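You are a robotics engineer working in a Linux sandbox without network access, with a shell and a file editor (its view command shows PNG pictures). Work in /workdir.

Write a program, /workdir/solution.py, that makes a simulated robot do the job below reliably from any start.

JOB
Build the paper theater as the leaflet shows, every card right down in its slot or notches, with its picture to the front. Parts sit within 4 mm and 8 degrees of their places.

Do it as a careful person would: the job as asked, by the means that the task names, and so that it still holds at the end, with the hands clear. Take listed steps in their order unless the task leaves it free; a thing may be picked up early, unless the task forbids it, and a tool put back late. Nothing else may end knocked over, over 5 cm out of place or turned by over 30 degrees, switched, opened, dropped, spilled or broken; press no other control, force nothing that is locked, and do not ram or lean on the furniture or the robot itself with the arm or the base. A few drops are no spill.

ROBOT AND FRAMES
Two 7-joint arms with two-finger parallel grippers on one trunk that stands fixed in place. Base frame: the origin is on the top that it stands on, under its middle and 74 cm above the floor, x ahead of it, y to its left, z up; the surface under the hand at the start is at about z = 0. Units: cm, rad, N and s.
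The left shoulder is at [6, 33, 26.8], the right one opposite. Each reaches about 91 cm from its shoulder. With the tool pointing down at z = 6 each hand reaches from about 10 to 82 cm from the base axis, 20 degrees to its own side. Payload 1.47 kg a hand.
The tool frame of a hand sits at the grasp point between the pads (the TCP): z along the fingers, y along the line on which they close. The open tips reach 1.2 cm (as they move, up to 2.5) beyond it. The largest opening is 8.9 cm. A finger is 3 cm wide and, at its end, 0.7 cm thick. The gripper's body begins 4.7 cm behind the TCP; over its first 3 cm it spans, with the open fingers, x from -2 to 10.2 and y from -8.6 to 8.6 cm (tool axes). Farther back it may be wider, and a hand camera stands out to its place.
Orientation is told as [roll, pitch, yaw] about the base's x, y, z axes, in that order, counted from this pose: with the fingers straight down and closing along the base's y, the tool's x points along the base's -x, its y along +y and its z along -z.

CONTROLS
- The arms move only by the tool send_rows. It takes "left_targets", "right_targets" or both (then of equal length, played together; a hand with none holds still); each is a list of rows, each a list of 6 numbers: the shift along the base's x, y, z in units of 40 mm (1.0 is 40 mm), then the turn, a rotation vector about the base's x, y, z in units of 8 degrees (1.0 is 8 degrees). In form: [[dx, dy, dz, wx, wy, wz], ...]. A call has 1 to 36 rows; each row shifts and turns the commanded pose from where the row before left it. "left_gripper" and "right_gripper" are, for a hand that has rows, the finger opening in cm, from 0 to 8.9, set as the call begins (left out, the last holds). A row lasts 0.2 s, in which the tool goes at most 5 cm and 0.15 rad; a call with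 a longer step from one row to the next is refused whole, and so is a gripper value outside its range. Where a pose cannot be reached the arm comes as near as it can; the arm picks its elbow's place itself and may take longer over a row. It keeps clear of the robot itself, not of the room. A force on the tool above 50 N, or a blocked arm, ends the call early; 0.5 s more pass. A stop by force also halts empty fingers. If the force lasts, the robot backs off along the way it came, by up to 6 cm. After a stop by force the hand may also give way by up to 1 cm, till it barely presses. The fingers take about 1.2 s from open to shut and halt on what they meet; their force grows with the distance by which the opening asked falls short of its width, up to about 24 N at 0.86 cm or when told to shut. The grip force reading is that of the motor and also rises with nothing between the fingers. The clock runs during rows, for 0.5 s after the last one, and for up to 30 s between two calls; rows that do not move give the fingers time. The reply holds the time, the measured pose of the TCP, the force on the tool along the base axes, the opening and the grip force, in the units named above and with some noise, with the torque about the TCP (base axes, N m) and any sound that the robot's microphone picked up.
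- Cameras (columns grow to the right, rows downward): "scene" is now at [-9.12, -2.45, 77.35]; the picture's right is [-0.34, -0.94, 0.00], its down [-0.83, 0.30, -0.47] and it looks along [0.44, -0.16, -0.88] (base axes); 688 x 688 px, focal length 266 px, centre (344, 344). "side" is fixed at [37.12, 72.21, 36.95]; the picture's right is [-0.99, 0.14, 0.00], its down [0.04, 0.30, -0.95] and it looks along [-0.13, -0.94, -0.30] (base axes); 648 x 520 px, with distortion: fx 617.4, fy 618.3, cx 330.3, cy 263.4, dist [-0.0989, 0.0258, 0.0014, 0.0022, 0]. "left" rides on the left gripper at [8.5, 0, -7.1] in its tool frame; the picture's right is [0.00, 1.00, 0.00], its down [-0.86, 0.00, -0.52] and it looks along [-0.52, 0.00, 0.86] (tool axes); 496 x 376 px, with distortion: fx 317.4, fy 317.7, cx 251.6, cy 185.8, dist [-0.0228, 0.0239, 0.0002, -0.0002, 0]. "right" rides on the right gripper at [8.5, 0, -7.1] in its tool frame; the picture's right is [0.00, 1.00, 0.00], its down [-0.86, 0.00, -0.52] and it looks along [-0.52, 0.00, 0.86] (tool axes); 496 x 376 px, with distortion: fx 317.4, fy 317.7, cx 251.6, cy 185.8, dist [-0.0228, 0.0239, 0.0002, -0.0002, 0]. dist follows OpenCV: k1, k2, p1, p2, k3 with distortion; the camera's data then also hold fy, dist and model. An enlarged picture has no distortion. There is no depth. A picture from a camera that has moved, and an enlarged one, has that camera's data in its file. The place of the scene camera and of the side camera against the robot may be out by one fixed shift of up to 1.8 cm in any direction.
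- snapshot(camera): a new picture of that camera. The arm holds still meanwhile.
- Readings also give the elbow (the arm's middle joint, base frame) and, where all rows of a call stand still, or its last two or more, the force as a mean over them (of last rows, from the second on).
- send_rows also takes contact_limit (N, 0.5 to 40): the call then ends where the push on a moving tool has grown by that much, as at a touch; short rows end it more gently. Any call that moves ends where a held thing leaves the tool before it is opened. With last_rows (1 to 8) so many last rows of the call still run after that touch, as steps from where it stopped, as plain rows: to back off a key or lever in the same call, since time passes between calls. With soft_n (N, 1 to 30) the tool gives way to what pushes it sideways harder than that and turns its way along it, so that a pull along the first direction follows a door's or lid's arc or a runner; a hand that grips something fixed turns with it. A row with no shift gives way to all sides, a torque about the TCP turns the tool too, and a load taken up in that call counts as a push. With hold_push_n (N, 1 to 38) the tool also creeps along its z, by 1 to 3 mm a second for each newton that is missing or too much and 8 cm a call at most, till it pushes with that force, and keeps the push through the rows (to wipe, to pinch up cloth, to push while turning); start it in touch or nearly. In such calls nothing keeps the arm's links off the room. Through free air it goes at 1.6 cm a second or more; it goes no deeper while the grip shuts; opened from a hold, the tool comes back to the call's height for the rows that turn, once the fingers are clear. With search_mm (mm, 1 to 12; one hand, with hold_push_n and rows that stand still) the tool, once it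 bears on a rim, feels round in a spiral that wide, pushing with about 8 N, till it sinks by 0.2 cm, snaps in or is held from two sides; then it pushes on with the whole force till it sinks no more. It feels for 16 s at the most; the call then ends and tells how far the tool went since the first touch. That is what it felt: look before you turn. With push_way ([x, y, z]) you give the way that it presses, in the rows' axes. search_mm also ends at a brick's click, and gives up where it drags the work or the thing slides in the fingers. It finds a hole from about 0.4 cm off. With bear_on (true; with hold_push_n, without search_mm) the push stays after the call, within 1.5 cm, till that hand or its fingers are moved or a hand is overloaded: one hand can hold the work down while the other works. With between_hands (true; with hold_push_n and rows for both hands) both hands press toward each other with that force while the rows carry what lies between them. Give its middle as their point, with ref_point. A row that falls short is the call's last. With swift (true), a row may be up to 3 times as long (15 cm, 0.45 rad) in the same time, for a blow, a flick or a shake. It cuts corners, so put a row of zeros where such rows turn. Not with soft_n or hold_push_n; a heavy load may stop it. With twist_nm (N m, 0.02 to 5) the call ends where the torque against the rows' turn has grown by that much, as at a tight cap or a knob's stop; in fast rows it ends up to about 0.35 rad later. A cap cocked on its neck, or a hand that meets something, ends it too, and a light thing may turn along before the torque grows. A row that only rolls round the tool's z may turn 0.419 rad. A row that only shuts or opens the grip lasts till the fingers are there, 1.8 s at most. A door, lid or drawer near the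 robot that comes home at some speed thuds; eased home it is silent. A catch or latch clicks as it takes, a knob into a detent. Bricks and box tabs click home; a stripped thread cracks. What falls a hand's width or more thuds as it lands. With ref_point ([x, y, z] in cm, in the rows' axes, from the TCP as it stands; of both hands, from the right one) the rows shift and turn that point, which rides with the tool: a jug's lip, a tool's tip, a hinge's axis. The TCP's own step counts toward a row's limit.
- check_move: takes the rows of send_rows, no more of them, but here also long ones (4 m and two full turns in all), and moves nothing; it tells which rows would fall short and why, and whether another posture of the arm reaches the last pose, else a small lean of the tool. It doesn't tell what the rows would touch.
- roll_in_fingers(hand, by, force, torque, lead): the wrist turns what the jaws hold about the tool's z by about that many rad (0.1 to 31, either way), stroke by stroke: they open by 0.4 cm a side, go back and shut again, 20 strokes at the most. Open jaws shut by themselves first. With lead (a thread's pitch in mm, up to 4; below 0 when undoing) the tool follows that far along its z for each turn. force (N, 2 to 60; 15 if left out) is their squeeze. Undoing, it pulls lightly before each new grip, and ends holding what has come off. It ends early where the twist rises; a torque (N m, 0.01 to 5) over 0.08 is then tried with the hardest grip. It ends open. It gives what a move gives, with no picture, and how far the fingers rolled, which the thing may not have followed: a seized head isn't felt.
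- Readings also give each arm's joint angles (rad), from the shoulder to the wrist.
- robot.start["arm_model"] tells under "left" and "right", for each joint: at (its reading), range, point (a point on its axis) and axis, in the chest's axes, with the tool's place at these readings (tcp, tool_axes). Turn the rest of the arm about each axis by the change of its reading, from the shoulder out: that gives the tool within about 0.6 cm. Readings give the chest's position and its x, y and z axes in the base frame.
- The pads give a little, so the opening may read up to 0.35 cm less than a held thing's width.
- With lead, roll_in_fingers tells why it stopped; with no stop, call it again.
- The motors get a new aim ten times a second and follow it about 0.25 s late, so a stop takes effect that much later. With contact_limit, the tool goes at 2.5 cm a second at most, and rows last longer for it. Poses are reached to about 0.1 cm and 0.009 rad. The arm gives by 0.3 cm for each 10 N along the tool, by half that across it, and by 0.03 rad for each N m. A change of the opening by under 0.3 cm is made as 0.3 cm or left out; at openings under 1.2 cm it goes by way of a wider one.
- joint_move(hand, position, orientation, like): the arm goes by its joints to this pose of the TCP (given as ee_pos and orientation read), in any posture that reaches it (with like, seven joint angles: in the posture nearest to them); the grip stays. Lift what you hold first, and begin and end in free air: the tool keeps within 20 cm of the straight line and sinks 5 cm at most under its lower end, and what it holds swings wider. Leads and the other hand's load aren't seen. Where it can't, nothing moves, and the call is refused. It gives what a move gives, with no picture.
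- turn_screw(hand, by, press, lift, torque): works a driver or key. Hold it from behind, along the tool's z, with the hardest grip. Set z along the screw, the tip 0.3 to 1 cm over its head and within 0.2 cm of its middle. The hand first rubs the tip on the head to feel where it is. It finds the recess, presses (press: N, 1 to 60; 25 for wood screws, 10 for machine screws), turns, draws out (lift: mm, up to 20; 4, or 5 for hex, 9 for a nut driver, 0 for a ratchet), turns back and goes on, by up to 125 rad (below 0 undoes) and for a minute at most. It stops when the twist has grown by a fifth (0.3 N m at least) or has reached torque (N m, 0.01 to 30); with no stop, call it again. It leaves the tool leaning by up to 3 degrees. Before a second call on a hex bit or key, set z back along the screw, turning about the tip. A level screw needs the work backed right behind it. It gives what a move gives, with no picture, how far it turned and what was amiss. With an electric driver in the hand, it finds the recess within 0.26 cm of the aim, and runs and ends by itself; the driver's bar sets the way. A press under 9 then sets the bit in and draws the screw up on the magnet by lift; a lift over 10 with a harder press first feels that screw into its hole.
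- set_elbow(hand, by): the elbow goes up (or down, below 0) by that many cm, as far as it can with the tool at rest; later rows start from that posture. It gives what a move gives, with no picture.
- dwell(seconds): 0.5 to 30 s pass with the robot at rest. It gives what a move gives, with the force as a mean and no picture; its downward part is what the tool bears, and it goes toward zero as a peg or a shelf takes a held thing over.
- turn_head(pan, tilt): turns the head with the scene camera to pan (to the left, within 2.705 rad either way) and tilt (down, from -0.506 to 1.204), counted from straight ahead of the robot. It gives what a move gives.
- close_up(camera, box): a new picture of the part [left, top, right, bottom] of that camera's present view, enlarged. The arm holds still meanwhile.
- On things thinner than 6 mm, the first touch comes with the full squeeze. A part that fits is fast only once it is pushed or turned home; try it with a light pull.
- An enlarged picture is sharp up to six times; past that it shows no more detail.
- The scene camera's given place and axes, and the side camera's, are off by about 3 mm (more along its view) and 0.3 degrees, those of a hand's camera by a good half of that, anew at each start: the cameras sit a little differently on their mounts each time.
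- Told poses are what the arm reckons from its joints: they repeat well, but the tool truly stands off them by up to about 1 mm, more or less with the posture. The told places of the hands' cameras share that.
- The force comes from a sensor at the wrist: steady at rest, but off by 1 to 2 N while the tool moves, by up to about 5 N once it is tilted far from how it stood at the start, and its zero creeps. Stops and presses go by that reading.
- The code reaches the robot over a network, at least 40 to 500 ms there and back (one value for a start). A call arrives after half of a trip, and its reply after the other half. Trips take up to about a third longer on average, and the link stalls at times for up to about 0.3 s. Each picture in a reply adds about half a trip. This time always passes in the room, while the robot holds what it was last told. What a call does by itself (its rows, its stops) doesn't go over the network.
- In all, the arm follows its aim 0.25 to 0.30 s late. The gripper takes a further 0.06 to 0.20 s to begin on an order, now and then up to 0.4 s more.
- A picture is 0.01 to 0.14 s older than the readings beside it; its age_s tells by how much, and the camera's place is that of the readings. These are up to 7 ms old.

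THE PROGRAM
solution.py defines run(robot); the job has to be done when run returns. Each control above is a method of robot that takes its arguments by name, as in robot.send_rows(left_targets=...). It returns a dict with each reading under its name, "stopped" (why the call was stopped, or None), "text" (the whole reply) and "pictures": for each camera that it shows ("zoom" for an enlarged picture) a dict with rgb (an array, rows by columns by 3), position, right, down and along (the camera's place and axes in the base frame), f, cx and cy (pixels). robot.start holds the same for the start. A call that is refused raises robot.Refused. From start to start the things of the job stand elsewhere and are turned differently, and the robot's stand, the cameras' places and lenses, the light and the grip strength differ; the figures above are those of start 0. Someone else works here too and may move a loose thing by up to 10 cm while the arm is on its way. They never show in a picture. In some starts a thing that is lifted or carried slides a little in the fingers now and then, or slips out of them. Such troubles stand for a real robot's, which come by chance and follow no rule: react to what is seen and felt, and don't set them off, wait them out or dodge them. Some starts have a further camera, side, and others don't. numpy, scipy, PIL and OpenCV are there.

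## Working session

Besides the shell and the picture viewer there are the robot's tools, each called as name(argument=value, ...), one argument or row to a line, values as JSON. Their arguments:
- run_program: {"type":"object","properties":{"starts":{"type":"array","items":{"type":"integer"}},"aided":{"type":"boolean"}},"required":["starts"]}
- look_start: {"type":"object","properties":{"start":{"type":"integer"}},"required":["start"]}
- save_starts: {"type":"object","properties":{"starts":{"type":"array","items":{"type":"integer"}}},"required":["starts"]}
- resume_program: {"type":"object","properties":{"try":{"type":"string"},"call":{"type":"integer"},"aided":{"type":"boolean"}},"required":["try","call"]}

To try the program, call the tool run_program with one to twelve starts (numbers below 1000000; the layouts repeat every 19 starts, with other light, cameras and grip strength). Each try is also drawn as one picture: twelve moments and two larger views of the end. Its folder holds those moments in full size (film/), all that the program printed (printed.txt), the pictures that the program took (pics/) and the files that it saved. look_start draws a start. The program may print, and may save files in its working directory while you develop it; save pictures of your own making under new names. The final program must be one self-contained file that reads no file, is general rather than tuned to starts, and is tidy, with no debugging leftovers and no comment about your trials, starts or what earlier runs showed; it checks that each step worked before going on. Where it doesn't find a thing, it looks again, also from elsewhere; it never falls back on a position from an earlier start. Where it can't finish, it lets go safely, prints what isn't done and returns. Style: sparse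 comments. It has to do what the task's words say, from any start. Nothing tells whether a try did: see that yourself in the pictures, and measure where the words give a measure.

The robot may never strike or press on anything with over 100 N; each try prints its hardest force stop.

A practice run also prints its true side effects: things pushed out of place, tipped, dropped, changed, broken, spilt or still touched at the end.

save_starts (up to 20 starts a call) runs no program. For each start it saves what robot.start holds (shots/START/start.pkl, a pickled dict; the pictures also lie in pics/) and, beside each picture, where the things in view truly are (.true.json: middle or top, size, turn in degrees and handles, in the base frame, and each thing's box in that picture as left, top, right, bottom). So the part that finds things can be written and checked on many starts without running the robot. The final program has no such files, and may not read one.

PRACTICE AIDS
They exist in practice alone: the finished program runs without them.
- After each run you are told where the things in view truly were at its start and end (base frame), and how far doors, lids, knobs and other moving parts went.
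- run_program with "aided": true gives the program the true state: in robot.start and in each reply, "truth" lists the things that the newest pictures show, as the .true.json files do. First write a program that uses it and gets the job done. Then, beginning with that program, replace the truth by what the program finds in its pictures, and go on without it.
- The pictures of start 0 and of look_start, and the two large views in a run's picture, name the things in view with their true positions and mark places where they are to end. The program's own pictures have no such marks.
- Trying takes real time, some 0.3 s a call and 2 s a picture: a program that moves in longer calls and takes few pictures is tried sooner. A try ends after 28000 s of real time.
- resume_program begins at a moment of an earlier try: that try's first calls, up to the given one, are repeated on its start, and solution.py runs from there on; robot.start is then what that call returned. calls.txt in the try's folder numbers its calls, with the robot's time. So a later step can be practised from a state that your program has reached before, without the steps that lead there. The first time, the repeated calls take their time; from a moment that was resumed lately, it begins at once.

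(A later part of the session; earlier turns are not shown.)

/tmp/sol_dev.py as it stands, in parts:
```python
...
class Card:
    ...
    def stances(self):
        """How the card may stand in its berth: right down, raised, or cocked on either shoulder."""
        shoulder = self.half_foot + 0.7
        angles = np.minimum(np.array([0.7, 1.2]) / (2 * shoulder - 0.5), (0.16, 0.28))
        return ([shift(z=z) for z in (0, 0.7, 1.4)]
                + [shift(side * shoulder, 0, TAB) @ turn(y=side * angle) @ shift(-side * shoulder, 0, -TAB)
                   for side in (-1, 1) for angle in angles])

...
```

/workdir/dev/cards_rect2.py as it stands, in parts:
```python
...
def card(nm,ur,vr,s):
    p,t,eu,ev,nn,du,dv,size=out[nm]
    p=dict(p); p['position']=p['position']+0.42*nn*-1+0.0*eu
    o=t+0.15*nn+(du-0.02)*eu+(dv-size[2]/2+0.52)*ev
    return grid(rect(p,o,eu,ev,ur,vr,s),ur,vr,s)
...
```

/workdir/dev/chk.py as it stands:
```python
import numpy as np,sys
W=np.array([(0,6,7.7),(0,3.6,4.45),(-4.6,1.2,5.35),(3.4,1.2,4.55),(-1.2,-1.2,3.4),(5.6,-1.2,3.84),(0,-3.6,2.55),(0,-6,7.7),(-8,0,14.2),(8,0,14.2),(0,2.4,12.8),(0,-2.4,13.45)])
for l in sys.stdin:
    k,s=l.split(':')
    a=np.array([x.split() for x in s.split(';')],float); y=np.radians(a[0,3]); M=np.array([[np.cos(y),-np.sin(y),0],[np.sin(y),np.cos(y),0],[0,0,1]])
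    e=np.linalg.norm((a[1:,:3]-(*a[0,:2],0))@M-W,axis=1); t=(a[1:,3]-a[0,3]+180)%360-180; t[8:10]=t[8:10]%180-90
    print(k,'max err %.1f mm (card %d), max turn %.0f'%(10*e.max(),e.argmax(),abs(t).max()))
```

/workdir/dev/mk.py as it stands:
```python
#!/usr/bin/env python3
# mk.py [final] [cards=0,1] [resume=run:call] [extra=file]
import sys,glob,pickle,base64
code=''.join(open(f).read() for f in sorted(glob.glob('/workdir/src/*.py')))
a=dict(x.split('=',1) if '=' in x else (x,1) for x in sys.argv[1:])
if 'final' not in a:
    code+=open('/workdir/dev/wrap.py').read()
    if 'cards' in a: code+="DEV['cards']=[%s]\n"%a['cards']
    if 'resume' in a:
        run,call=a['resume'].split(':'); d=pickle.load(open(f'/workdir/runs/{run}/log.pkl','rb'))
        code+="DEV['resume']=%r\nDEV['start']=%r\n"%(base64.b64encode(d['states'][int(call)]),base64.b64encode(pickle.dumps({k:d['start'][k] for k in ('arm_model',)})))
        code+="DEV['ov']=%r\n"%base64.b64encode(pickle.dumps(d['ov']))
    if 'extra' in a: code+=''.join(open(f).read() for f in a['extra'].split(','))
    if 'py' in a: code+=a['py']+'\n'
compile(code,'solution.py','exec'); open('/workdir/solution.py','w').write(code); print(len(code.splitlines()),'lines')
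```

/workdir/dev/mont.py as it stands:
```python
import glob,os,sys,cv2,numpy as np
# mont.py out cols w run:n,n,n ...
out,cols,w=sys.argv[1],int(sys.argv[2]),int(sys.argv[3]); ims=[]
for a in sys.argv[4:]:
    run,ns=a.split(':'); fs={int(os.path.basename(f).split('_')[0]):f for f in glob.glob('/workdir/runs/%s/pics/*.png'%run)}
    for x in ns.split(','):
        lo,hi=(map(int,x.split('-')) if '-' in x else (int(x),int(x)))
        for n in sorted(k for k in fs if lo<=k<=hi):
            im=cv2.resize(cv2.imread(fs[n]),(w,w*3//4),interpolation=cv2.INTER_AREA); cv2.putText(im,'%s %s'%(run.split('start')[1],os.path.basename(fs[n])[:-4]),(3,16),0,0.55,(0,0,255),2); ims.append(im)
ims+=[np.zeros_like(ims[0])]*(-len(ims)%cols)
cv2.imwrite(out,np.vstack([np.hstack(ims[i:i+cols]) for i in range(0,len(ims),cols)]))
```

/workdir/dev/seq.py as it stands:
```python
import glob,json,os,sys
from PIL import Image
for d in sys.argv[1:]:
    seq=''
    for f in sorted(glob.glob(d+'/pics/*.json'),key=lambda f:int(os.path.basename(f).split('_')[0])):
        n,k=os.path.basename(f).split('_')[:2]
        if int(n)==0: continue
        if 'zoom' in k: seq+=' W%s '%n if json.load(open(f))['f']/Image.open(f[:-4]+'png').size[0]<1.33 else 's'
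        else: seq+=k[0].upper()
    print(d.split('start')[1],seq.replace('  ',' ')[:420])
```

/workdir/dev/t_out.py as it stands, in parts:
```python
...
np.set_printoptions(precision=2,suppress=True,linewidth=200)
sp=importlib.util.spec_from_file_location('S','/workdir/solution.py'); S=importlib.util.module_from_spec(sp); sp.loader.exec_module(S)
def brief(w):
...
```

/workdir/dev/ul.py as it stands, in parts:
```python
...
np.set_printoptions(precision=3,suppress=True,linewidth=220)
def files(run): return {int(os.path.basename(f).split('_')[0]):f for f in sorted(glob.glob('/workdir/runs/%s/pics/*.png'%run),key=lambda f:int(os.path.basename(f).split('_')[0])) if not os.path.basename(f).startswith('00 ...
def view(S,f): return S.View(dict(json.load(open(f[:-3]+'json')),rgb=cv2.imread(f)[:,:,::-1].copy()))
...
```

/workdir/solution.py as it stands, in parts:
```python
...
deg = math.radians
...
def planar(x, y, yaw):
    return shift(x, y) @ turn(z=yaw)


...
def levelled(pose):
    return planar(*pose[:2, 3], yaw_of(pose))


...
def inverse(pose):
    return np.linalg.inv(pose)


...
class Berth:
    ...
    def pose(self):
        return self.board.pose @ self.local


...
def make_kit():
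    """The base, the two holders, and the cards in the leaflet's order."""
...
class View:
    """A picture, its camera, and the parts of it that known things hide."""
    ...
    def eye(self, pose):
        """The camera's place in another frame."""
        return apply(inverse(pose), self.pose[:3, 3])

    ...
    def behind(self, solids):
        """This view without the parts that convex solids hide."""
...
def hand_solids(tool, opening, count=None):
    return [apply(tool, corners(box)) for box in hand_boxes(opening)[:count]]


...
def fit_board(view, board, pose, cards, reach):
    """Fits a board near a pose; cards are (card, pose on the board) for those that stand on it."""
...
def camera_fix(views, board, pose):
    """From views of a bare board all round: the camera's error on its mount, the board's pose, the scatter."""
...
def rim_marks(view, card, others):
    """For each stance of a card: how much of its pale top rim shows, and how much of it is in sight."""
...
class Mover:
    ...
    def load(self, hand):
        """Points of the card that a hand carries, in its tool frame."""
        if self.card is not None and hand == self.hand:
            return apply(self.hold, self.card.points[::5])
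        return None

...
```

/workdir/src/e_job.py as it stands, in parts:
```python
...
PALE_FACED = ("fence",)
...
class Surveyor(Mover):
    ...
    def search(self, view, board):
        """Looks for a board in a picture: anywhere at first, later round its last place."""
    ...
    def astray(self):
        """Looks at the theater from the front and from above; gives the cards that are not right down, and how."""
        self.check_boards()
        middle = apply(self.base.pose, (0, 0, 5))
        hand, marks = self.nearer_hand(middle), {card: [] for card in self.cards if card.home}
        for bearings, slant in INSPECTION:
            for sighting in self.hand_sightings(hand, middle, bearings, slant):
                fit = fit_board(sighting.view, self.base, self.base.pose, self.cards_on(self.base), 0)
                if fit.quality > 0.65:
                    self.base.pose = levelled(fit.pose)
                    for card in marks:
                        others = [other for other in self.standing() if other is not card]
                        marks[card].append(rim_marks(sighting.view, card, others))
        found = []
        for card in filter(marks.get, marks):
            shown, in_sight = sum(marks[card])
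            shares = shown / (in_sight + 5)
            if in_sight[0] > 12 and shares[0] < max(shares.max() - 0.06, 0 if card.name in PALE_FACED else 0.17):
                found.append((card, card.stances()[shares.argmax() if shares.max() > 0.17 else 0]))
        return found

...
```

```bash
cd /workdir && python3 dev/chk.py <<'E'
121:37.6 5.0 1.1 109;31.9 3.1 7.7 109;34.2 3.9 4.5 109;37.9 0.3 5.4 109;35.4 7.9 4.6 109;39.1 4.2 3.4 109;36.9 10.7 3.8 109;41.0 6.2 2.6 109;43.3 7.1 7.7 109;40.2 -2.5 14.2 -161;35.0 12.7 14.2 19;35.3 4.3 12.8 109;39.8 5.9 13.5 109
122:23.9 -5.4 1.1 24;21.5 0.1 7.7 24;22.4 -2.1 4.5 24;19.2 -6.2 5.3 24;26.4 -2.9 4.6 24;23.1 -7.0 3.4 24;29.5 -4.2 3.8 24;25.3 -8.7 2.6 24;26.4 -10.8 7.7 24;16.6 -8.6 14.2 114;31.2 -2.1 14.2 114;22.9 -3.1 12.8 24;24.9 -7.5 13.5 24
123:37.7 1.7 1.1 149;34.7 -3.5 7.7 149;35.9 -1.4 4.5 149;41.1 -1.7 5.3 149;34.1 2.4 4.6 149;39.4 2.1 3.4 149;33.5 5.6 3.8 149;39.5 4.8 2.6 149;40.8 6.8 7.7 149;44.6 -2.4 14.2 59;30.8 5.7 14.2 59;36.5 -0.4 12.8 149;38.9 3.7 13.5 149
124:38.3 -0.1 1.1 -9;39.3 5.8 7.7 -9;39.0 3.4 4.5 -9;34.0 1.8 5.4 -9;41.8 0.5 4.6 -9;36.7 -1.1 3.4 -9;43.6 -2.2 3.8 -10;37.7 -3.7 2.6 -9;37.3 -6.1 7.7 -9;30.4 1.1 14.2 -99;46.2 -1.5 14.2 81;38.7 2.2 12.8 -9;38.0 -2.5 13.5 -9
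125:36.0 -1.4 1.1 -96;42.0 -2.0 7.7 -96;39.6 -1.7 4.5 -96;37.7 3.1 5.4 -96;36.8 -4.9 4.6 -96;35.0 0.1 3.4 -96;34.2 -6.8 3.8 -96;32.4 -1.0 2.6 -96;30.0 -0.7 7.7 -96;36.9 6.6 14.2 174;35.1 -9.3 14.2 174;38.4 -1.6 12.8 -96;33.6 -1.1 13.5 -97
126:30.8 1.1 1.1 -162;32.7 -4.6 7.7 -162;31.9 -2.4 4.5 -162;35.6 1.4 5.3 -162;28.0 -1.1 4.6 -162;31.6 2.6 3.4 -162;25.1 0.5 3.8 -162;29.7 4.5 2.6 -162;28.9 6.8 7.7 -162;38.4 3.6 14.2 -72;23.2 -1.4 14.2 -72;31.5 -1.2 12.8 -162;30.1 3.4 13.5 -162
127:21.0 13.2 1.1 -39;24.7 17.9 7.7 -39;23.3 16.0 4.5 -39;18.2 17.0 5.3 -39;24.4 11.9 4.6 -39;19.3 13.0 3.4 -39;24.6 8.7 3.8 -39;18.8 10.3 2.6 -39;17.2 8.5 7.7 -39;14.8 18.2 14.2 51;27.2 8.2 14.2 51;22.5 15.0 12.8 -39;19.5 11.3 13.5 -39
128:32.3 0.5 1.1 165;30.9 -5.3 7.7 165;31.5 -3.0 4.5 165;36.5 -1.8 5.3 165;28.7 0.2 4.6 165;33.9 1.4 3.4 166;27.2 3.1 3.8 165;33.3 4.0 2.6 165;33.9 6.3 7.7 165;40.1 -1.5 14.2 -104;24.7 2.6 14.2 -104;31.8 -1.8 12.8 165;33.0 2.8 13.5 165
129:37.0 -25.1 1.1 172;36.2 -31.1 7.7 172;36.5 -28.7 4.5 172;41.4 -27.0 5.4 172;33.5 -25.9 4.6 172;38.6 -24.1 3.4 172;31.7 -23.2 3.8 173;37.5 -21.6 2.6 172;37.8 -19.2 7.7 172;45.0 -26.2 14.2 -98;29.1 -24.1 14.2 82;36.7 -27.5 12.8 172;37.4 -22.8 13.5 172
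130:27.5 -7.0 1.1 -175;28.1 -13.0 7.7 -175;27.8 -10.6 4.5 -175;32.2 -7.9 5.3 -175;24.2 -8.5 4.6 -175;28.7 -5.7 3.4 -175;21.8 -6.3 3.8 -175;27.3 -3.4 2.6 -175;27.1 -1.1 7.7 -175;35.6 -6.4 14.2 -85;19.6 -7.7 14.2 -85;27.8 -9.4 12.8 -175;27.4 -4.6 13.5 -175
131:28.8 2.0 1.1 -82;34.8 2.8 7.7 -82;32.4 2.5 4.5 -82;29.4 6.7 5.4 -82;30.5 -1.2 4.6 -82;27.5 3.1 3.4 -82;28.4 -3.8 3.8 -82;25.3 1.6 2.6 -82;22.9 1.2 7.7 -82;27.8 9.9 14.2 -172;29.9 -5.9 14.2 8;31.3 2.3 12.8 -82;26.5 1.6 13.5 -82
132:35.0 -7.3 1.1 -4;35.4 -1.3 7.7 -4;35.3 -3.7 4.5 -4;30.5 -5.8 5.3 -4;38.5 -6.4 4.6 -4;33.7 -8.5 3.4 -4;40.6 -8.9 3.8 -4;34.9 -10.9 2.6 -4;34.6 -13.3 7.7 -4;27.0 -6.8 14.2 86;43.0 -7.8 14.2 86;35.2 -4.9 12.8 -3;34.8 -9.7 13.5 -4
E
python3 dev/seq.py runs/069_start121 runs/069_start123 runs/069_start127 runs/069_start132 runs/069_start129 | cut -c1-1500; grep -n "def rim_marks" -A32 src/*.py | cut -d- -f3- | cut -c1-140
```

```text
121 max err 1.5 mm (card 7), max turn 0
122 max err 1.9 mm (card 4), max turn 0
123 max err 1.3 mm (card 9), max turn 0
124 max err 2.3 mm (card 4), max turn 1
125 max err 1.9 mm (card 4), max turn 1
126 max err 0.9 mm (card 1), max turn 0
127 max err 1.3 mm (card 6), max turn 0
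128 max err 1.5 mm (card 0), max turn 1
129 max err 2.5 mm (card 4), max turn 1
130 max err 1.6 mm (card 8), max turn 0
131 max err 1.3 mm (card 6), max turn 0
132 max err 1.6 mm (card 6), max turn 1
121 S W007 W008 sLLLLssRRRRs W056 W057 W059 RRsRRLLsLLLRRsRRRLLsLLsLLLRRsRRLLsLLRRsRR W310 LLLLLLL W341 sLLsLL W384 LLLLLLLsLLRRsRRR W464 LLLLLRRsRRRLL W530 sLLLL W564 sRR W592 sR W611 W612 RRRR W654 sR W674 W675 RRRRsRRR W732 LLLLL
123 S W007 W008 sLLLLssRRRRs W055 W056 W058 RRsRRRRRsRRRRRsRRRLLsLLLRRsRRLLsLLRRsRR W289 LLLLLLLsLLLLs W351 sLL W383 W384 L W403 W404 LsLLL W451 LLLLLLLsLL W496 LLLLLRRsRRRLLsLL W574 LLLLL
127 S W007 W008 W010 RLLRsLLLLssRRRRs W091 W092 W093 LLsssssLLRRsRRLLsLLRLLsLLLLLsLLLLLsLLLLsLLRRsRR W345 LLLLLLLsLLLLsLLRRsRR W442 LLLLLLLsLLLLsLL W507 LLLLL
132 S W006 sLLLLssRRRRs W051 W052 W054 RRsRRRRsRRRRRsRRRRRsRRRRRsRRLL W234 sLLLLsLLLLLLLLLsLL W310 RRRRRRRsRR W353 RRRRRLLsLLLLsLLRRsRR W448 RRRRRRRsRRLLsLL W514 RRRRR
129 S W007 W008 W010 RLLRRsLLLLssRRRRs W088 W089 R W094 RRsRRRRsRRRRsRRRRRsRRRRRsRRRRRsRRRRsRRRRsRR W316 RRRRRRRsRRRRsRRRRsRR W407 RRRRRRRsRRRRsRR W471 RRRRRRRsRRR W521 RRRRRRRsRR W562 RRRRRRRsRRR W612 RRRRRRRsRR W653 RRRRRRRsRRRRsRRRRsRRRRsRR W765 sRRRRRRRRRR W803 sRRRRRRRRRRsLLLLLLLLLsLLLLLLLLLL W930 sLLLLLLLLLLsLLLLLLLLLsLLLLLLLLLL W1054 sLLLLLLLLLLsLLLLLLLLL W1133 sRRRRRRRRRRsLLLLLLLLLsLLLLLLLLLL W1256 sLLLLLLLLLLsLL
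src/c_vision2.py:51:def rim_marks(view, card, others):
    """For each stance of a card: how much of its pale top rim shows, and how much of it is in sight."""
    pose, eye = card.berth.pose, view.pose[:3, 3]
    rim = Edges(*map(upright, outline_samples(card.loops[:1], 0.2, 0.05)))
    rim = chosen(rim, rim.points[:, 2] > max(0.45 * card.height, 3))
    points = np.array([apply(pose @ shift(play) @ stance, rim.points) for stance in card.stances() for play in PLAY])
    distance = norm(points - eye)
    hits = known_hits(eye, (points - eye) / distance[..., None], [], others, MAST_SPHERES)
    in_sight = (np.min([reach for _, reach in hits], 0) > distance) & (facing(rim, view.eye(pose)) > 0.25)
    span = 9 + (round(0.5 * card.height) if card.berth.is_slot else 4)
    colours, clear = view.sample(points.reshape(-1, 1, 3) + np.arange(-span, span + 1)[:, None] * 0.05 * pose[:3, 1])
    in_sight = (in_sight.ravel() & clear.all(1)).reshape(-1, len(PLAY), len(rim.points), 1)
    pale = gaussian_filter1d(np.log(colours @ PALE + 15), 1.5).reshape(*in_sight.shape[:3], -1)
    ridge = np.tanh(short_of(np.maximum(pale[..., :-12], pale[..., 12:]), pale[..., 6:-6]) / 0.3)
    return np.array([(ridge * in_sight).sum(2).max((1, 2)), in_sight.sum(2).max((1, 2))])


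class Sighting:
    """A view compared with the known scene, at half its resolution."""

    def __init__(self, view, boards, cards, spheres, middle):
        self.view, eye, lines = view, view.pose[:3, 3], sight_lines(view)
        self.depth = np.where(view.clear[::2, ::2], np.inf, 0).astype(np.float32)
        self.kinds = np.full(self.depth.shape, HIDING_KIND, np.uint8)
        for kind, reach in known_hits(eye, lines, boards, cards, spheres):
            self.kinds[reach < self.depth] = kind
            self.depth = np.minimum(self.depth, reach, dtype=np.float32)
        colours = np.log(cv2.GaussianBlur(view.rgb, (0, 0), 0.8) + 8)
        near = norm((eye + lines * self.depth[..., None] - middle)[..., :2]) < 26
        self.strange = self.strangeness(colours[::2, ::2], near)
        slope = np.hypot(*(norm(cv2.Sobel(colours, -1, *way)) for way in ((1, 0), (0, 1)))) / 8
        slope = cv2.dilate(slope, np.ones((5, 5)))[::2, ::2]
        self.plain = (cv2.morphologyEx(self.kinds, cv2.MORPH_GRADIENT, np.ones((3, 3))) == 0) & (self.kinds < SLOT_KIND)
```

```bash
cd /workdir && python3 dev/seq.py runs/069_start129 | cut -c430-2500; python3 dev/mont.py /tmp/m.png 5 400 069_start129:317-335,408-426,472-490
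```

```text
(no output)
```

View /tmp/m.png

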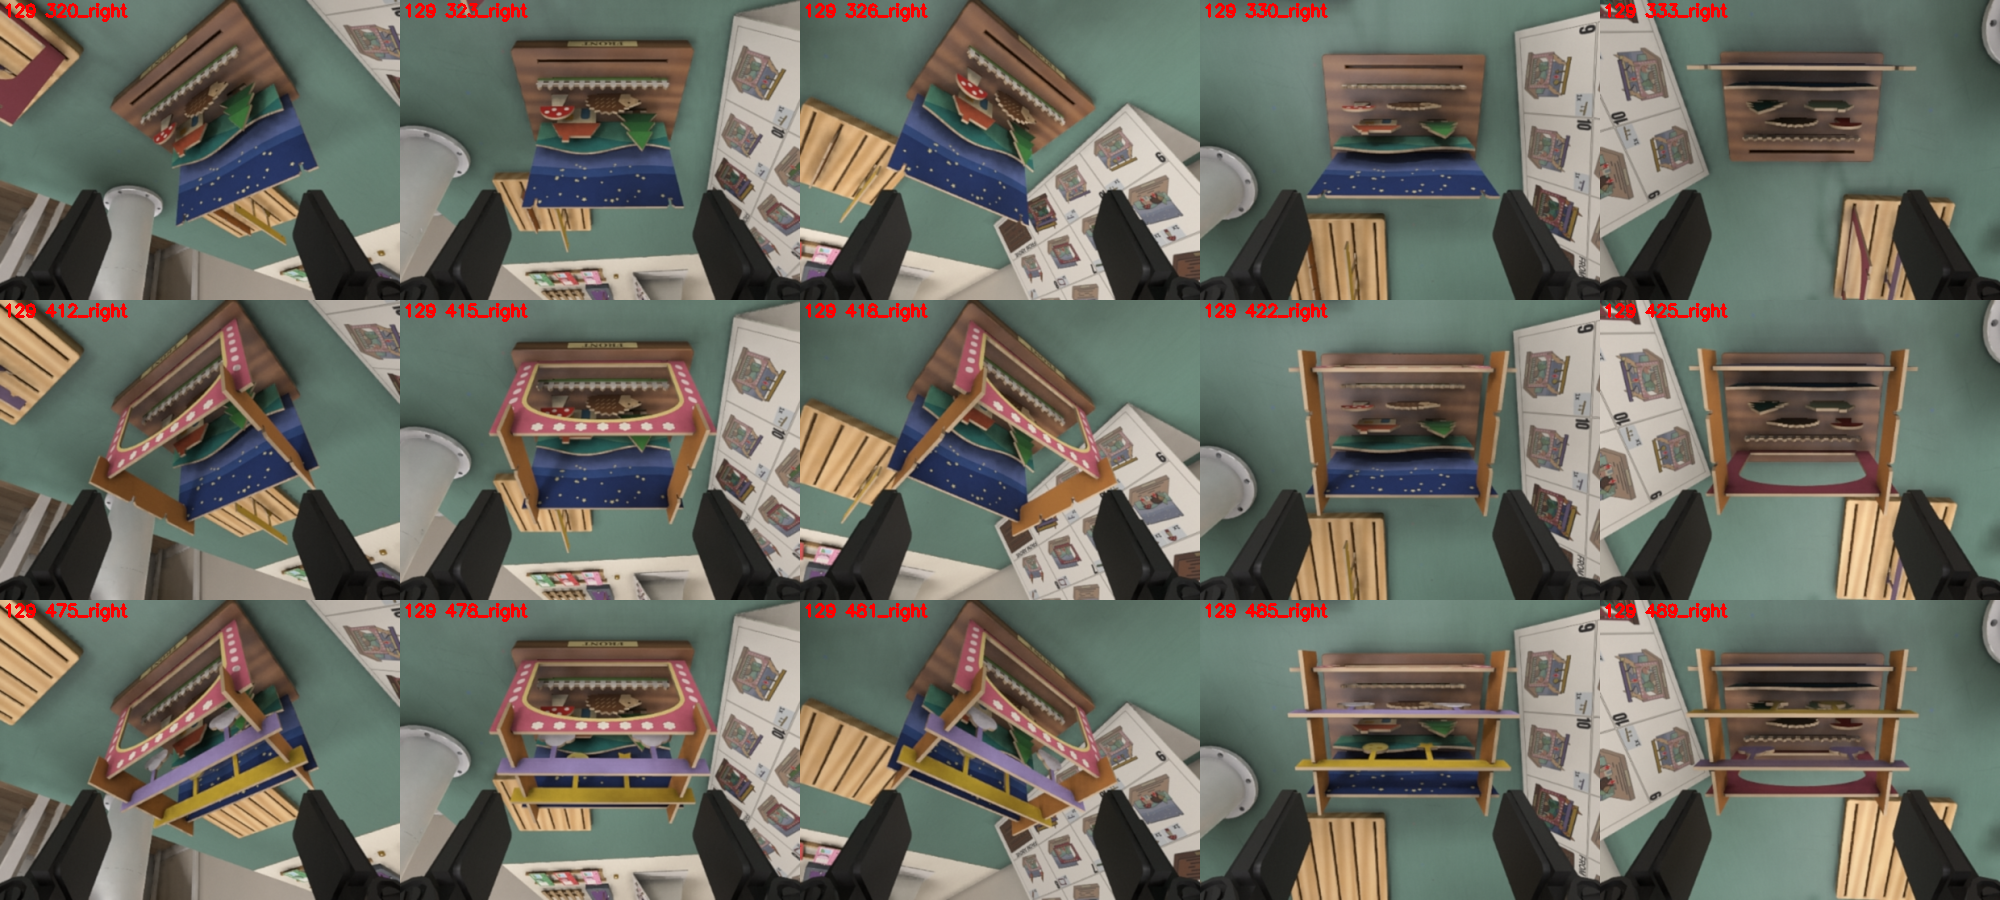

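```bash
cd /workdir && cat dev/t_rim.py | cut -c1-240 | head -40; grep -n "^PLAY\|^PALE" src/*.py; grep -n "class View" -A22 src/c_vision.py | cut -c1-140; ls runs/069_start129/pics | grep -v json | sort -n | head -24 | tr '\n' ' '; cat runs/069_start129/pics/478_right.json | head -c 600; grep -h inspected runs/06[46]*/log.txt | grep cloud | sed 's/.*hedgehog/hedgehog/; s/fence.*//' 
```

```text
import sys; sys.path.insert(0,'dev')
from rl import *
S=src(); base,hs,cards=S.make_kit(); byname={c.name:c for c in cards}
if len(sys.argv)>1 and sys.argv[1]!='-': S.PALE[:]=eval(sys.argv[1])
def fp(p): return '(%.2f %.2f %.2f°)' % (p[0, 3], p[1, 3], np.degrees(S.yaw_of(p)))
for run in ['029_start0','029_start3','029_start4','029_start5','029_start8','029_start45']:
    R=Run(run); done=set(); good=None; out=[]
    for f in R.fits:
        if f[0]!='board' or f[2]!='base' or f[1] in done: continue
        if len(f[5])>=9 and f[7][1]>0.9 and f[7][2]>25 and R.pics[f[1]]['cam']!='zoom' and len(f[5])<11: good=S.levelled(f[7][0])
        if len(f[5])<10 or len(done)>6: continue
        done.add(f[1]); v=R.fitview(S,f); cs=[(byname[n],l) for n,l in f[5]]
        a=S.fit_board(v,base,good,cs,0); b=S.fit_board(v,base,good@S.planar(0.8,-0.9,0.04),cs,1.5); c=S.fit_board(v,base,good@S.planar(4,3,0.2),cs,1.5); d=S.fit_board(v,base,good@S.planar(1,1,0.0),cs,0)
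        print(run[4:],len(cs),R.pics[f[1]]['cam'][:4],'q%.2f n%d'%a[1:],fp(S.inverse(good)@a.pose),'| q%.2f'%b[1],fp(S.inverse(a.pose)@b.pose),'| far q%.2f n%d q%.2f'%(*c[1:],d[1]))
src/c_vision.py:6:PALE = np.array([1.3, 0.3, 0.3], np.float32)
src/c_vision2.py:9:PLAY = (-0.2, 0, 0.2)
src/e_job.py:83:PALE_FACED = ("fence",)
11:class View:
12-    """A picture, its camera, and the parts of it that known things hide."""
13-
14-    def __init__(self, picture):
15-        self.rgb = picture["rgb"].astype(np.float32)
16-        self.pose = np.eye(4)
17-        self.pose[:3] = np.column_stack([picture[key] for key in ("right", "down", "along", "position")])
18-        self.focal = np.array([picture["f"], picture.get("fy", picture["f"])])
19-        self.centre = np.array([picture["cx"], picture["cy"]]) - 0.5
20-        self.lens = picture.get("dist", np.zeros(5))
21-        self.clear = np.pad(np.ones(np.subtract(self.rgb.shape[:2], 4), np.uint8), 2)
22-
23-    def project(self, points):
24-        local = apply(inverse(self.pose), points)
25-        flat = np.clip(local[..., :2] / np.maximum(local[..., 2:], 0.1), -4, 4)
26-        k1, k2, p1, p2, _ = self.lens
27-        square = (flat ** 2).sum(-1, keepdims=True)
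28-        bent = flat * (1 + k1 * square + k2 * square ** 2 + 2 * (flat @ (p2, p1))[..., None]) + square * (p2, p1)
29-        return bent * self.focal + self.centre
30-
31-    def sample(self, points):
32-        """The colours at a grid of points, and which of them are in plain sight."""
33-        pixels = self.project(points).astype(np.float32)
000_left.png 000_right.png 000_scene.png 000_side.png 006_scene.png 007_zoom.png 008_zoom.png 010_zoom.png 016_right.png 025_left.png 029_left.png 036_right.png 042_right.png 045_zoom.png 052_left.png 056_left.png 059_left.png 063_left.png 068_zoom.png 069_zoom.png 074_right.png 077_right.png 081_right.png 084_right.png {"position": [39.69, -5.19, 30.03], "right": [0.9908, -0.1348, -0.0018], "down": [-0.0923, -0.688, 0.7199], "along": [-0.0982, -0.7132, -0.6941], "f": 317.4, "cx": 251.6, "cy": 185.8, "fy": 317.7, "dist": [-0.0228, 0.0239, 0.0002, -0.0002, 0], "model": "radial", "age_s": 0.044}hedgehog 0.63+0.03/54 toadstool 0.42-0.03/30 
hedgehog 0.71+0.05/73 toadstool 0.51-0.01/31 
hedgehog 0.54+0.11/64 toadstool 0.48-0.01/31 
hedgehog 0.63+0.07/72 toadstool 0.56-0.06/31 
hedgehog 0.59-0.02/64 toadstool 0.33-0.01/31 
hedgehog 0.58+0.13/60 toadstool 0.48-0.02/30 
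hedgehog 0.67+0.04/60 toadstool 0.48+0.00/30 
hedgehog 0.70-0.06/56 toadstool 0.53-0.03/30 
hedgehog 0.55+0.01/70 toadstool 0.31-0.02/31 
hedgehog 0.69+0.06/57 toadstool 0.50-0.02/30 
hedgehog 0.50+0.10/59 toadstool 0.49-0.01/30 
hedgehog 0.62-0.02/64 toadstool 0.44-0.02/31 
hedgehog 0.40+0.09/58 toadstool 0.24-0.02/30 
hedgehog 0.42+0.09/64 toadstool 0.45-0.02/31 
hedgehog 0.73+0.08/68 toadstool 0.52-0.04/31 
hedgehog 0.69+0.07/73 toadstool 0.42-0.03/31 
hedgehog 0.55+0.10/69 toadstool 0.46+0.02/51 
```

```bash
cd /workdir && export OMP_NUM_THREADS=1 && grep -H -A1 "ASTRAY" runs/0[56]*/log.txt | python3 -c "
import sys,re
for l in sys.stdin:
    if 'ASTRAY' in l:
        names=re.findall(r\"\('(\w+)\",l); print(l[5:18], 'cloud' if 'cloud' in l else 'rails' if 'right' in l else 'open', [re.search(n+r' \S+',l)[0] for n in names], l[l.index('ASTRAY'):].replace('np.float64','').strip()[:90])
    elif 'NOW' in l: print('      ', [x.strip() for x in l.split(':',1)[1].split('|') if 'BAD' in x])
" | tail -50; grep -h inspected runs/06[456]*/log.txt | python3 -c "
import sys,re,collections,numpy as np
D=collections.defaultdict(list)
for l in sys.stdin:
    st='cloud' if 'cloud' in l else 'rails' if 'right' in l else 'open'
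    for n,a,m,c in re.findall(r'(\w+) ([\d.]+)([+-][\d.]+)/(\d+)',l): D[n,st].append((float(a),float(m),int(c)))
for k,v in sorted(D.items()):
    v=np.array(v); print('%-10s %-6s n%d share min %.2f margin min %+.2f mean %+.2f sd %.2f count %d'%(*k,len(v),v[:,0].min(),v[:,1].min(),v[:,1].mean(),v[:,1].std(),v[:,2].mean()))
"; head -c 1500 dev/t_cock4.py
```

```text
062_start92/l cloud ['cottage 0.28-0.34/80'] ASTRAY [('cottage', (-0.15), (0.41))]
       ['BAD cottage 0.50 0.03 0.35 y-0 t9']
063_start101/ rails ['right 0.06-0.03/62'] ASTRAY [('right rail', (0.0), (0.0))]
       ['BAD fence -17.60 -52.89 -2.35 y142 t90', 'BAD right -15.90 0.02 0.00 y1 t0', 'BAD moon 2.58 -38.47 -8.80 y-65 t4', 'BAD cloud 7.04 27.18 -10.15 y-92 t0']
cloud      cloud  n17 share min 0.66 margin min +0.33 mean +0.41 sd 0.04 count 453
cottage    cloud  n17 share min 0.46 margin min +0.15 mean +0.24 sd 0.04 count 78
cottage    open   n26 share min 0.53 margin min +0.05 mean +0.19 sd 0.06 count 175
cottage    rails  n18 share min 0.51 margin min +0.20 mean +0.27 sd 0.03 count 140
fence      cloud  n17 share min 0.26 margin min +0.03 mean +0.07 sd 0.03 count 222
fence      open   n23 share min 0.28 margin min +0.04 mean +0.08 sd 0.03 count 232
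fence      rails  n18 share min 0.27 margin min +0.04 mean +0.08 sd 0.03 count 222
hedgehog   cloud  n17 share min 0.40 margin min -0.06 mean +0.05 sd 0.05 count 63
hedgehog   open   n25 share min 0.57 margin min +0.02 mean +0.11 sd 0.04 count 155
hedgehog   rails  n18 share min 0.64 margin min -0.04 mean +0.02 sd 0.03 count 93
hill       cloud  n17 share min 0.75 margin min +0.11 mean +0.15 sd 0.02 count 177
hill       open   n29 share min 0.80 margin min +0.17 mean +0.20 sd 0.02 count 365
hill       rails  n18 share min 0.82 margin min +0.16 mean +0.20 sd 0.02 count 353
left       cloud  n17 share min 0.63 margin min +0.08 mean +0.14 sd 0.04 count 218
left       open   n4 share min 0.72 margin min +0.14 mean +0.15 sd 0.01 count 241
left       rails  n18 share min 0.57 margin min +0.04 mean +0.12 sd 0.04 count 240
moon       cloud  n17 share min 0.57 margin min +0.21 mean +0.33 sd 0.06 count 476
night      cloud  n17 share min 0.51 margin min +0.13 mean +0.23 sd 0.07 count 383
night      open   n30 share min 0.53 margin min +0.14 mean +0.24 sd 0.06 count 444
night      rails  n18 share min 0.55 margin min +0.18 mean +0.26 sd 0.07 count 382
pine       cloud  n17 share min 0.52 margin min +0.01 mean +0.06 sd 0.02 count 84
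pine       open   n27 share min 0.42 margin min +0.02 mean +0.05 sd 0.01 count 178
pine       rails  n18 share min 0.41 margin min +0.01 mean +0.03 sd 0.01 count 151
right      cloud  n17 share min 0.62 margin min +0.06 mean +0.14 sd 0.04 count 222
right      rails  n18 share min 0.61 margin min +0.06 mean +0.12 sd 0.05 count 242
stage      cloud  n17 share min 0.59 margin min +0.03 mean +0.06 sd 0.03 count 387
stage      open   n5 share min 0.73 margin min +0.16 mean +0.17 sd 0.02 count 432
stage      rails  n18 share min 0.59 margin min +0.04 mean +0.07 sd 0.03 count 388
toadstool  cloud  n17 share min 0.24 margin min -0.06 mean -0.02 sd 0.02 count 31
toadstool  open   n23 share min 0.42 margin min -0.01 mean +0.09 sd 0.06 count 102
toadstool  rails  n18 share min 0.33 margin min -0.02 mean -0.00 sd 0.01 count 56
import sys; sys.path.insert(0,'/workdir/dev')
from t_cock import *
T={}
for d in sorted(sum((glob.glob('runs/'+g) for g in sys.argv[1:]),[])):
    run=d.split('/')[-1]; G={}
    for v,f,name in logged(run):
        k=len(f[5])
        if k in(7,10,12) and f[7][1]>0.65 and [n for n,_ in f[5]]==[c.name for c in cards[:k]] and v.clear[330,250]: G.setdefault(k,[]).append((v,S.levelled(f[7][0]),f[1]))
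    for k,vs in G.items():
        vs=[x for x in vs if x[2]>vs[-1][2]-5]; out={}
        for v,pose,name in vs:
            base.pose=pose; cs=cards[:k]
            for c in cs: c.berth=c.seats[0]
            for c in cs: out[c]=out.get(c,0)+S.rim_marks(v,c,[o for o in cs if o is not c])
        for c,(s,n) in out.items():
            sc=100*s/(n+5)
            if n[0]>12: T.setdefault((k,cards.index(c),c.name),[]).append((sc[0],sc[0]-max(sc[3:]),sc[0]-max(sc[1:3]),int(run.split('start')[1]),n[0]))
for k in sorted(T):
    a=np.array(T[k]); print(k[0],'%-12s'%k[2],len(a),'n%d'%a[:,4].min(),'seat min %2.0f (%d) med %2.0f'%(a[:,0].min(),a[a[:,0].argmin(),3],np.median(a[:,0])),' vs cocked %3.0f (%d) med %3.0f'%(a[:,1].min(),a[a[:,1].argmin(),3],np.median(a[:,1])),' vs raised %3.0f (%d) med %3.0f'%(a[:,2].min(),a[a[:,2].argmin(),3],np.median(a[:,2])))
```

```bash
cd /workdir && export OMP_NUM_THREADS=1 && cat > dev/t_fin.py <<'E'
# marks of the inspections of a final (unlogged) run:  run x y yaw
import sys,json,glob,os,numpy as np,importlib.util,cv2
sp=importlib.util.spec_from_file_location('S','/workdir/solution.py'); S=importlib.util.module_from_spec(sp); sp.loader.exec_module(S)
CAM=np.eye(4); CAM[:3]=np.column_stack([(0,1,0),(-0.857,0,-0.515),(-0.515,0,0.857),(8.5,0,-7.1)])
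def view(f,err=np.eye(4)):
    v=S.View(dict(json.load(open(f[:-3]+'json')),rgb=cv2.imread(f)[...,::-1])); tool=v.pose@S.inverse(CAM); v.pose=v.pose@err
    return v.behind(S.hand_solids(tool,8.8,14))
for a in sys.argv[1:]:
    run,x,y,yaw=a.split(','); fs=sorted(glob.glob('/workdir/runs/%s/pics/*.png'%run),key=lambda f:int(os.path.basename(f).split('_')[0]))[3:]
    kind=''.join(os.path.basename(f).split('_')[1][0] for f in fs); base,hs,cards=S.make_kit(); pose=S.planar(float(x),float(y),S.deg(float(yaw)))
    err={}
    for h in 'lr':
        i=kind.index('z'+h*4+'z')+1; vs=[view(f) for f in fs[i:i+4]]
        err[h],fit=S.camera_fix(vs,base,S.levelled(S.fit_board(vs[-1],base,pose,[],3).pose))
    for c in cards: c.berth=c.seats[0]
    import re
    groups=[fs[-5:]]+([[f for f in fs if lo<int(os.path.basename(f).split('_')[0])<lo+20 and 'zoom' not in f][:5] for lo in (471,562,653)] if '129' in run else [])
    for g in groups:
        out={}
        for f in g:
            v=view(f,err[os.path.basename(f).split('_')[1][0]]); base.pose=pose
            fit=S.fit_board(v,base,pose,[(c,c.berth.local) for c in cards],0)
            if fit.quality<0.65: continue
            base.pose=S.levelled(fit.pose)
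            for c in cards: out[c]=out.get(c,0)+S.rim_marks(v,c,[o for o in cards if o is not c])
        print(run[9:],os.path.basename(g[0])[:4],' '.join('%s %.2f%+.2f/%d'%(c.name[:4],(s/(n+5))[0],(s/(n+5))[0]-(s/(n+5))[1:].max(),n[0]) for c,(s,n) in out.items() if cards.index(c) in (2,3,4,5,6,7)))
        if '129' in run: s,n=out[cards[4]]; print('    ',np.round(s/(n+5),2),n)
E
(python3 dev/t_fin.py 069_start129,37,-25.1,172.2 069_start121,37.6,5,109 069_start122,23.9,-5.4,24 069_start123,37.7,1.7,149 069_start124,38.3,-0.1,-9.3 > /tmp/o1.txt 2>&1 &  python3 dev/t_fin.py 069_start125,36,-1.4,-96.3 069_start126,30.8,1.1,-162 069_start127,21,13.2,-39 069_start128,32.3,0.5,165.3 069_start130,27.5,-7,-175.3 069_start131,28.8,2,-82.3 069_start132,35,-7.3,-3.7 > /tmp/o2.txt 2>&1; wait); cat /tmp/o1.txt /tmp/o2.txt
```

```text
129 2608 pine 0.58+0.04/86 cott 0.48+0.16/80 hedg 0.64-0.09/69 toad 0.51-0.02/31 fenc 0.38+0.09/223 stag 0.43+0.07/382
     [0.64 0.62 0.73 0.62 0.53 0.59 0.57] [69. 52. 37. 58. 50. 59. 49.]
129 475_ pine 0.57+0.04/86 cott 0.47+0.19/80 hedg 0.63-0.08/69 toad 0.50-0.04/31 fenc 0.40+0.10/224 stag 0.47+0.10/382
     [0.63 0.62 0.71 0.61 0.51 0.6  0.65] [69. 52. 37. 56. 50. 59. 48.]
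129 566_ pine 0.58+0.02/86 cott 0.46+0.17/79 hedg 0.66-0.09/68 toad 0.51-0.03/31 fenc 0.40+0.10/223 stag 0.46+0.07/382
     [0.66 0.63 0.75 0.62 0.53 0.62 0.61] [68. 51. 37. 55. 50. 59. 49.]
129 657_ pine 0.56+0.02/86 cott 0.48+0.18/80 hedg 0.65-0.09/70 toad 0.53-0.03/31 fenc 0.40+0.10/223 stag 0.45+0.08/381
     [0.65 0.62 0.74 0.62 0.53 0.59 0.55] [70. 52. 38. 55. 50. 60. 51.]
121 738_ pine 0.71+0.05/86 cott 0.68+0.22/80 hedg 0.73+0.06/63 toad 0.53-0.02/31 fenc 0.49+0.07/223 stag 0.78+0.05/386
122 484_ pine 0.53+0.06/86 cott 0.63+0.16/82 hedg 0.65+0.05/67 toad 0.47-0.01/30 fenc 0.31+0.05/224 stag 0.83+0.03/382
123 580_ pine 0.63+0.04/85 cott 0.57+0.23/78 hedg 0.70+0.00/65 toad 0.49-0.01/30 fenc 0.39+0.08/223 stag 0.76+0.08/387
124 483_ pine 0.53-0.00/87 cott 0.67+0.24/78 hedg 0.46+0.08/75 toad 0.45-0.01/31 fenc 0.32+0.06/227 stag 0.73+0.06/384
125 446_ pine 0.62+0.08/85 cott 0.71+0.25/79 hedg 0.60+0.05/68 toad 0.52-0.04/31 fenc 0.32+0.05/224 stag 0.68+0.05/383
126 468_ pine 0.62+0.08/82 cott 0.47+0.16/81 hedg 0.68-0.00/61 toad 0.44+0.00/30 fenc 0.40+0.12/224 stag 0.59+0.06/384
127 512_ pine 0.63+0.09/84 cott 0.66+0.25/81 hedg 0.55+0.12/63 toad 0.35-0.03/31 fenc 0.31+0.04/224 stag 0.79+0.08/385
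128 465_ pine 0.62+0.04/85 cott 0.59+0.24/80 hedg 0.70-0.02/68 toad 0.50-0.05/31 fenc 0.38+0.07/223 stag 0.64+0.12/386
130 447_ pine 0.58+0.03/86 cott 0.61+0.25/80 hedg 0.61+0.05/66 toad 0.34-0.02/31 fenc 0.30+0.07/223 stag 0.74+0.05/384
131 460_ pine 0.66+0.07/82 cott 0.76+0.31/82 hedg 0.64+0.11/63 toad 0.36-0.03/30 fenc 0.27+0.03/226 stag 0.77+0.04/386
132 518_ pine 0.56+0.09/85 cott 0.66+0.25/82 hedg 0.52+0.11/57 toad 0.48-0.03/30 fenc 0.35+0.08/224 stag 0.80+0.08/381
```

```bash
cd /workdir && export OMP_NUM_THREADS=1 && python3 - <<'E'
import sys
sys.path.insert(0,'dev'); from ed import *
sub('e_job.py','''            if in_sight[0] > 12 and shares[0] < max(shares.max() - 0.06, 0 if card.name in PALE_FACED else 0.17):
                found.append((card, card.stances()[shares.argmax() if shares.max() > 0.17 else 0]))
''','''            sure = shares - np.maximum(0.06, 9 / (in_sight + 5))
            if in_sight[0] > 12 and shares[0] < max(sure.max(), 0 if card.name in PALE_FACED else 0.17):
                found.append((card, card.stances()[sure.argmax() if shares.max() > 0.17 else 0]))
''')
E
python3 dev/mk.py final; diff bak/src_v16/e_job.py src/e_job.py; head -12 runs/062_start92/log.txt | cut -c1-200; ls runs/062_start92; grep -n "cloud\|right rail" runs/047_start92/log.txt 2>/dev/null | head; sed -n 1,3p runs/062_start92/calls.txt; ls runs/047_start92; tail -3 runs/047_start92/calls.txt; ls runs/062_start92/pics | sort -n | head -3
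```

```text
2575 lines
290,291c290,292
<             if in_sight[0] > 12 and shares[0] < max(shares.max() - 0.06, 0 if card.name in PALE_FACED else 0.17):
<                 found.append((card, card.stances()[shares.argmax() if shares.max() > 0.17 else 0]))
---
>             sure = shares - np.maximum(0.06, 9 / (in_sight + 5))
>             if in_sight[0] > 12 and shares[0] < max(sure.max(), 0 if card.name in PALE_FACED else 0.17):
>                 found.append((card, card.stances()[sure.argmax() if shares.max() > 0.17 else 0]))
  #19 inspected views 5 night 0.60+0.16/380 hill 0.82+0.13/175 pine 0.56+0.02/84 cottage 0.28-0.34/80 hedgehog 0.61+0.04/68 toadstool 0.31-0.01/31 fence 0.32+0.07/224 stage 0.73+0.02/387 left 0.72+0.1
NOW bad=1: night -0.07 0.02 0.00 y-0 t0 | hill -0.04 0.01 0.05 y-0 t0 | pine -0.03 -0.07 0.05 y-0 t0 | BAD cottage 0.50 0.03 0.35 y-0 t9 | hedgehog -0.09 -0.01 0.00 y1 t0 | toadstool 0.03 -0.00 -0.04 
== cloud hanger #19 t808 right cost 0.1 lean 0 u -0.0
  #22 look (27.72 -7.11 -176.12°) q0.97 n280 reach 0 d(0.01 0.07 -0.21°)
  #24 look (27.71 -7.12 -176.06°) q0.84 n220 reach 0 d(0.01 0.01 0.06°)
  #31 show q0.79 d [0.014 0.092] 0.32° raw [0.24 0.11]
  #34 look (27.11 22.90 -102.90°) q1.00 n289 reach 0 d(0.00 0.01 0.10°)
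  #36 look (27.12 22.81 -102.90°) q0.93 n263 reach 0 d(0.08 0.03 -0.00°)
    #37 line ok   z1.68 err [ 0.06 -0.    0.02] [ 3. -6. -0.] F [-0.7, -0.1, 0.3] 0.23 3.5
    #38 line ok   z0.54 err [-0.05  0.02  0.34] [-2. -1.  2.] F [-1.0, -1.5, 5.3] 0.23 8
  fed 0.04
  taken down cloud hanger
calls.txt
film
film.png
log.pkl
log.txt
pics
printed.txt
solution.py
1 3.8 s joint_move
2 7.4 s joint_move
3 8.5 s turn_head
calls.txt
film
film.png
log.pkl
pics
printed.txt
solution.py
6456 15170.9 s snapshot
6457 15173.6 s joint_move
6458 15175.9 s joint_move
437_zoom.json
437_zoom.png
442_right.json
```

```bash
cd /workdir && export OMP_NUM_THREADS=1 && python3 - <<'E'
import sys,pickle; sys.argv=['']
exec(open('/workdir/dev/t_fin.py').read())
d=pickle.load(open('runs/062_start92/log.pkl','rb')); st=pickle.loads(d['states'][19])
base,hs,cards=S.make_kit()
for c in cards: c.berth=c.seats[0]
fs=sorted(glob.glob('runs/062_start92/pics/*right.png'),key=lambda f:int(os.path.basename(f).split('_')[0]))[:5]; out={}
for f in fs:
    v=view(f,st['mount']['right']); base.pose=st['boards']['base']
    base.pose=S.levelled(S.fit_board(v,base,base.pose,[(c,c.berth.local) for c in cards],0).pose)
    for c in cards: out[c]=out.get(c,0)+S.rim_marks(v,c,[o for o in cards if o is not c])
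for c,(s,n) in out.items():
    sh=s/(n+5); sure=sh-np.maximum(.06,9/(n+5))
    if sh[0]<sure.max(): print(c.name,sh.round(2),sure.argmax(),sh.argmax())
E
awk 'length>120' solution.py; cp -r src bak/src_v17; grep -c "DEV\|development" solution.py
```

```text
cottage [0.28 0.26 0.17 0.24 0.21 0.62 0.51] 5 5
0
```

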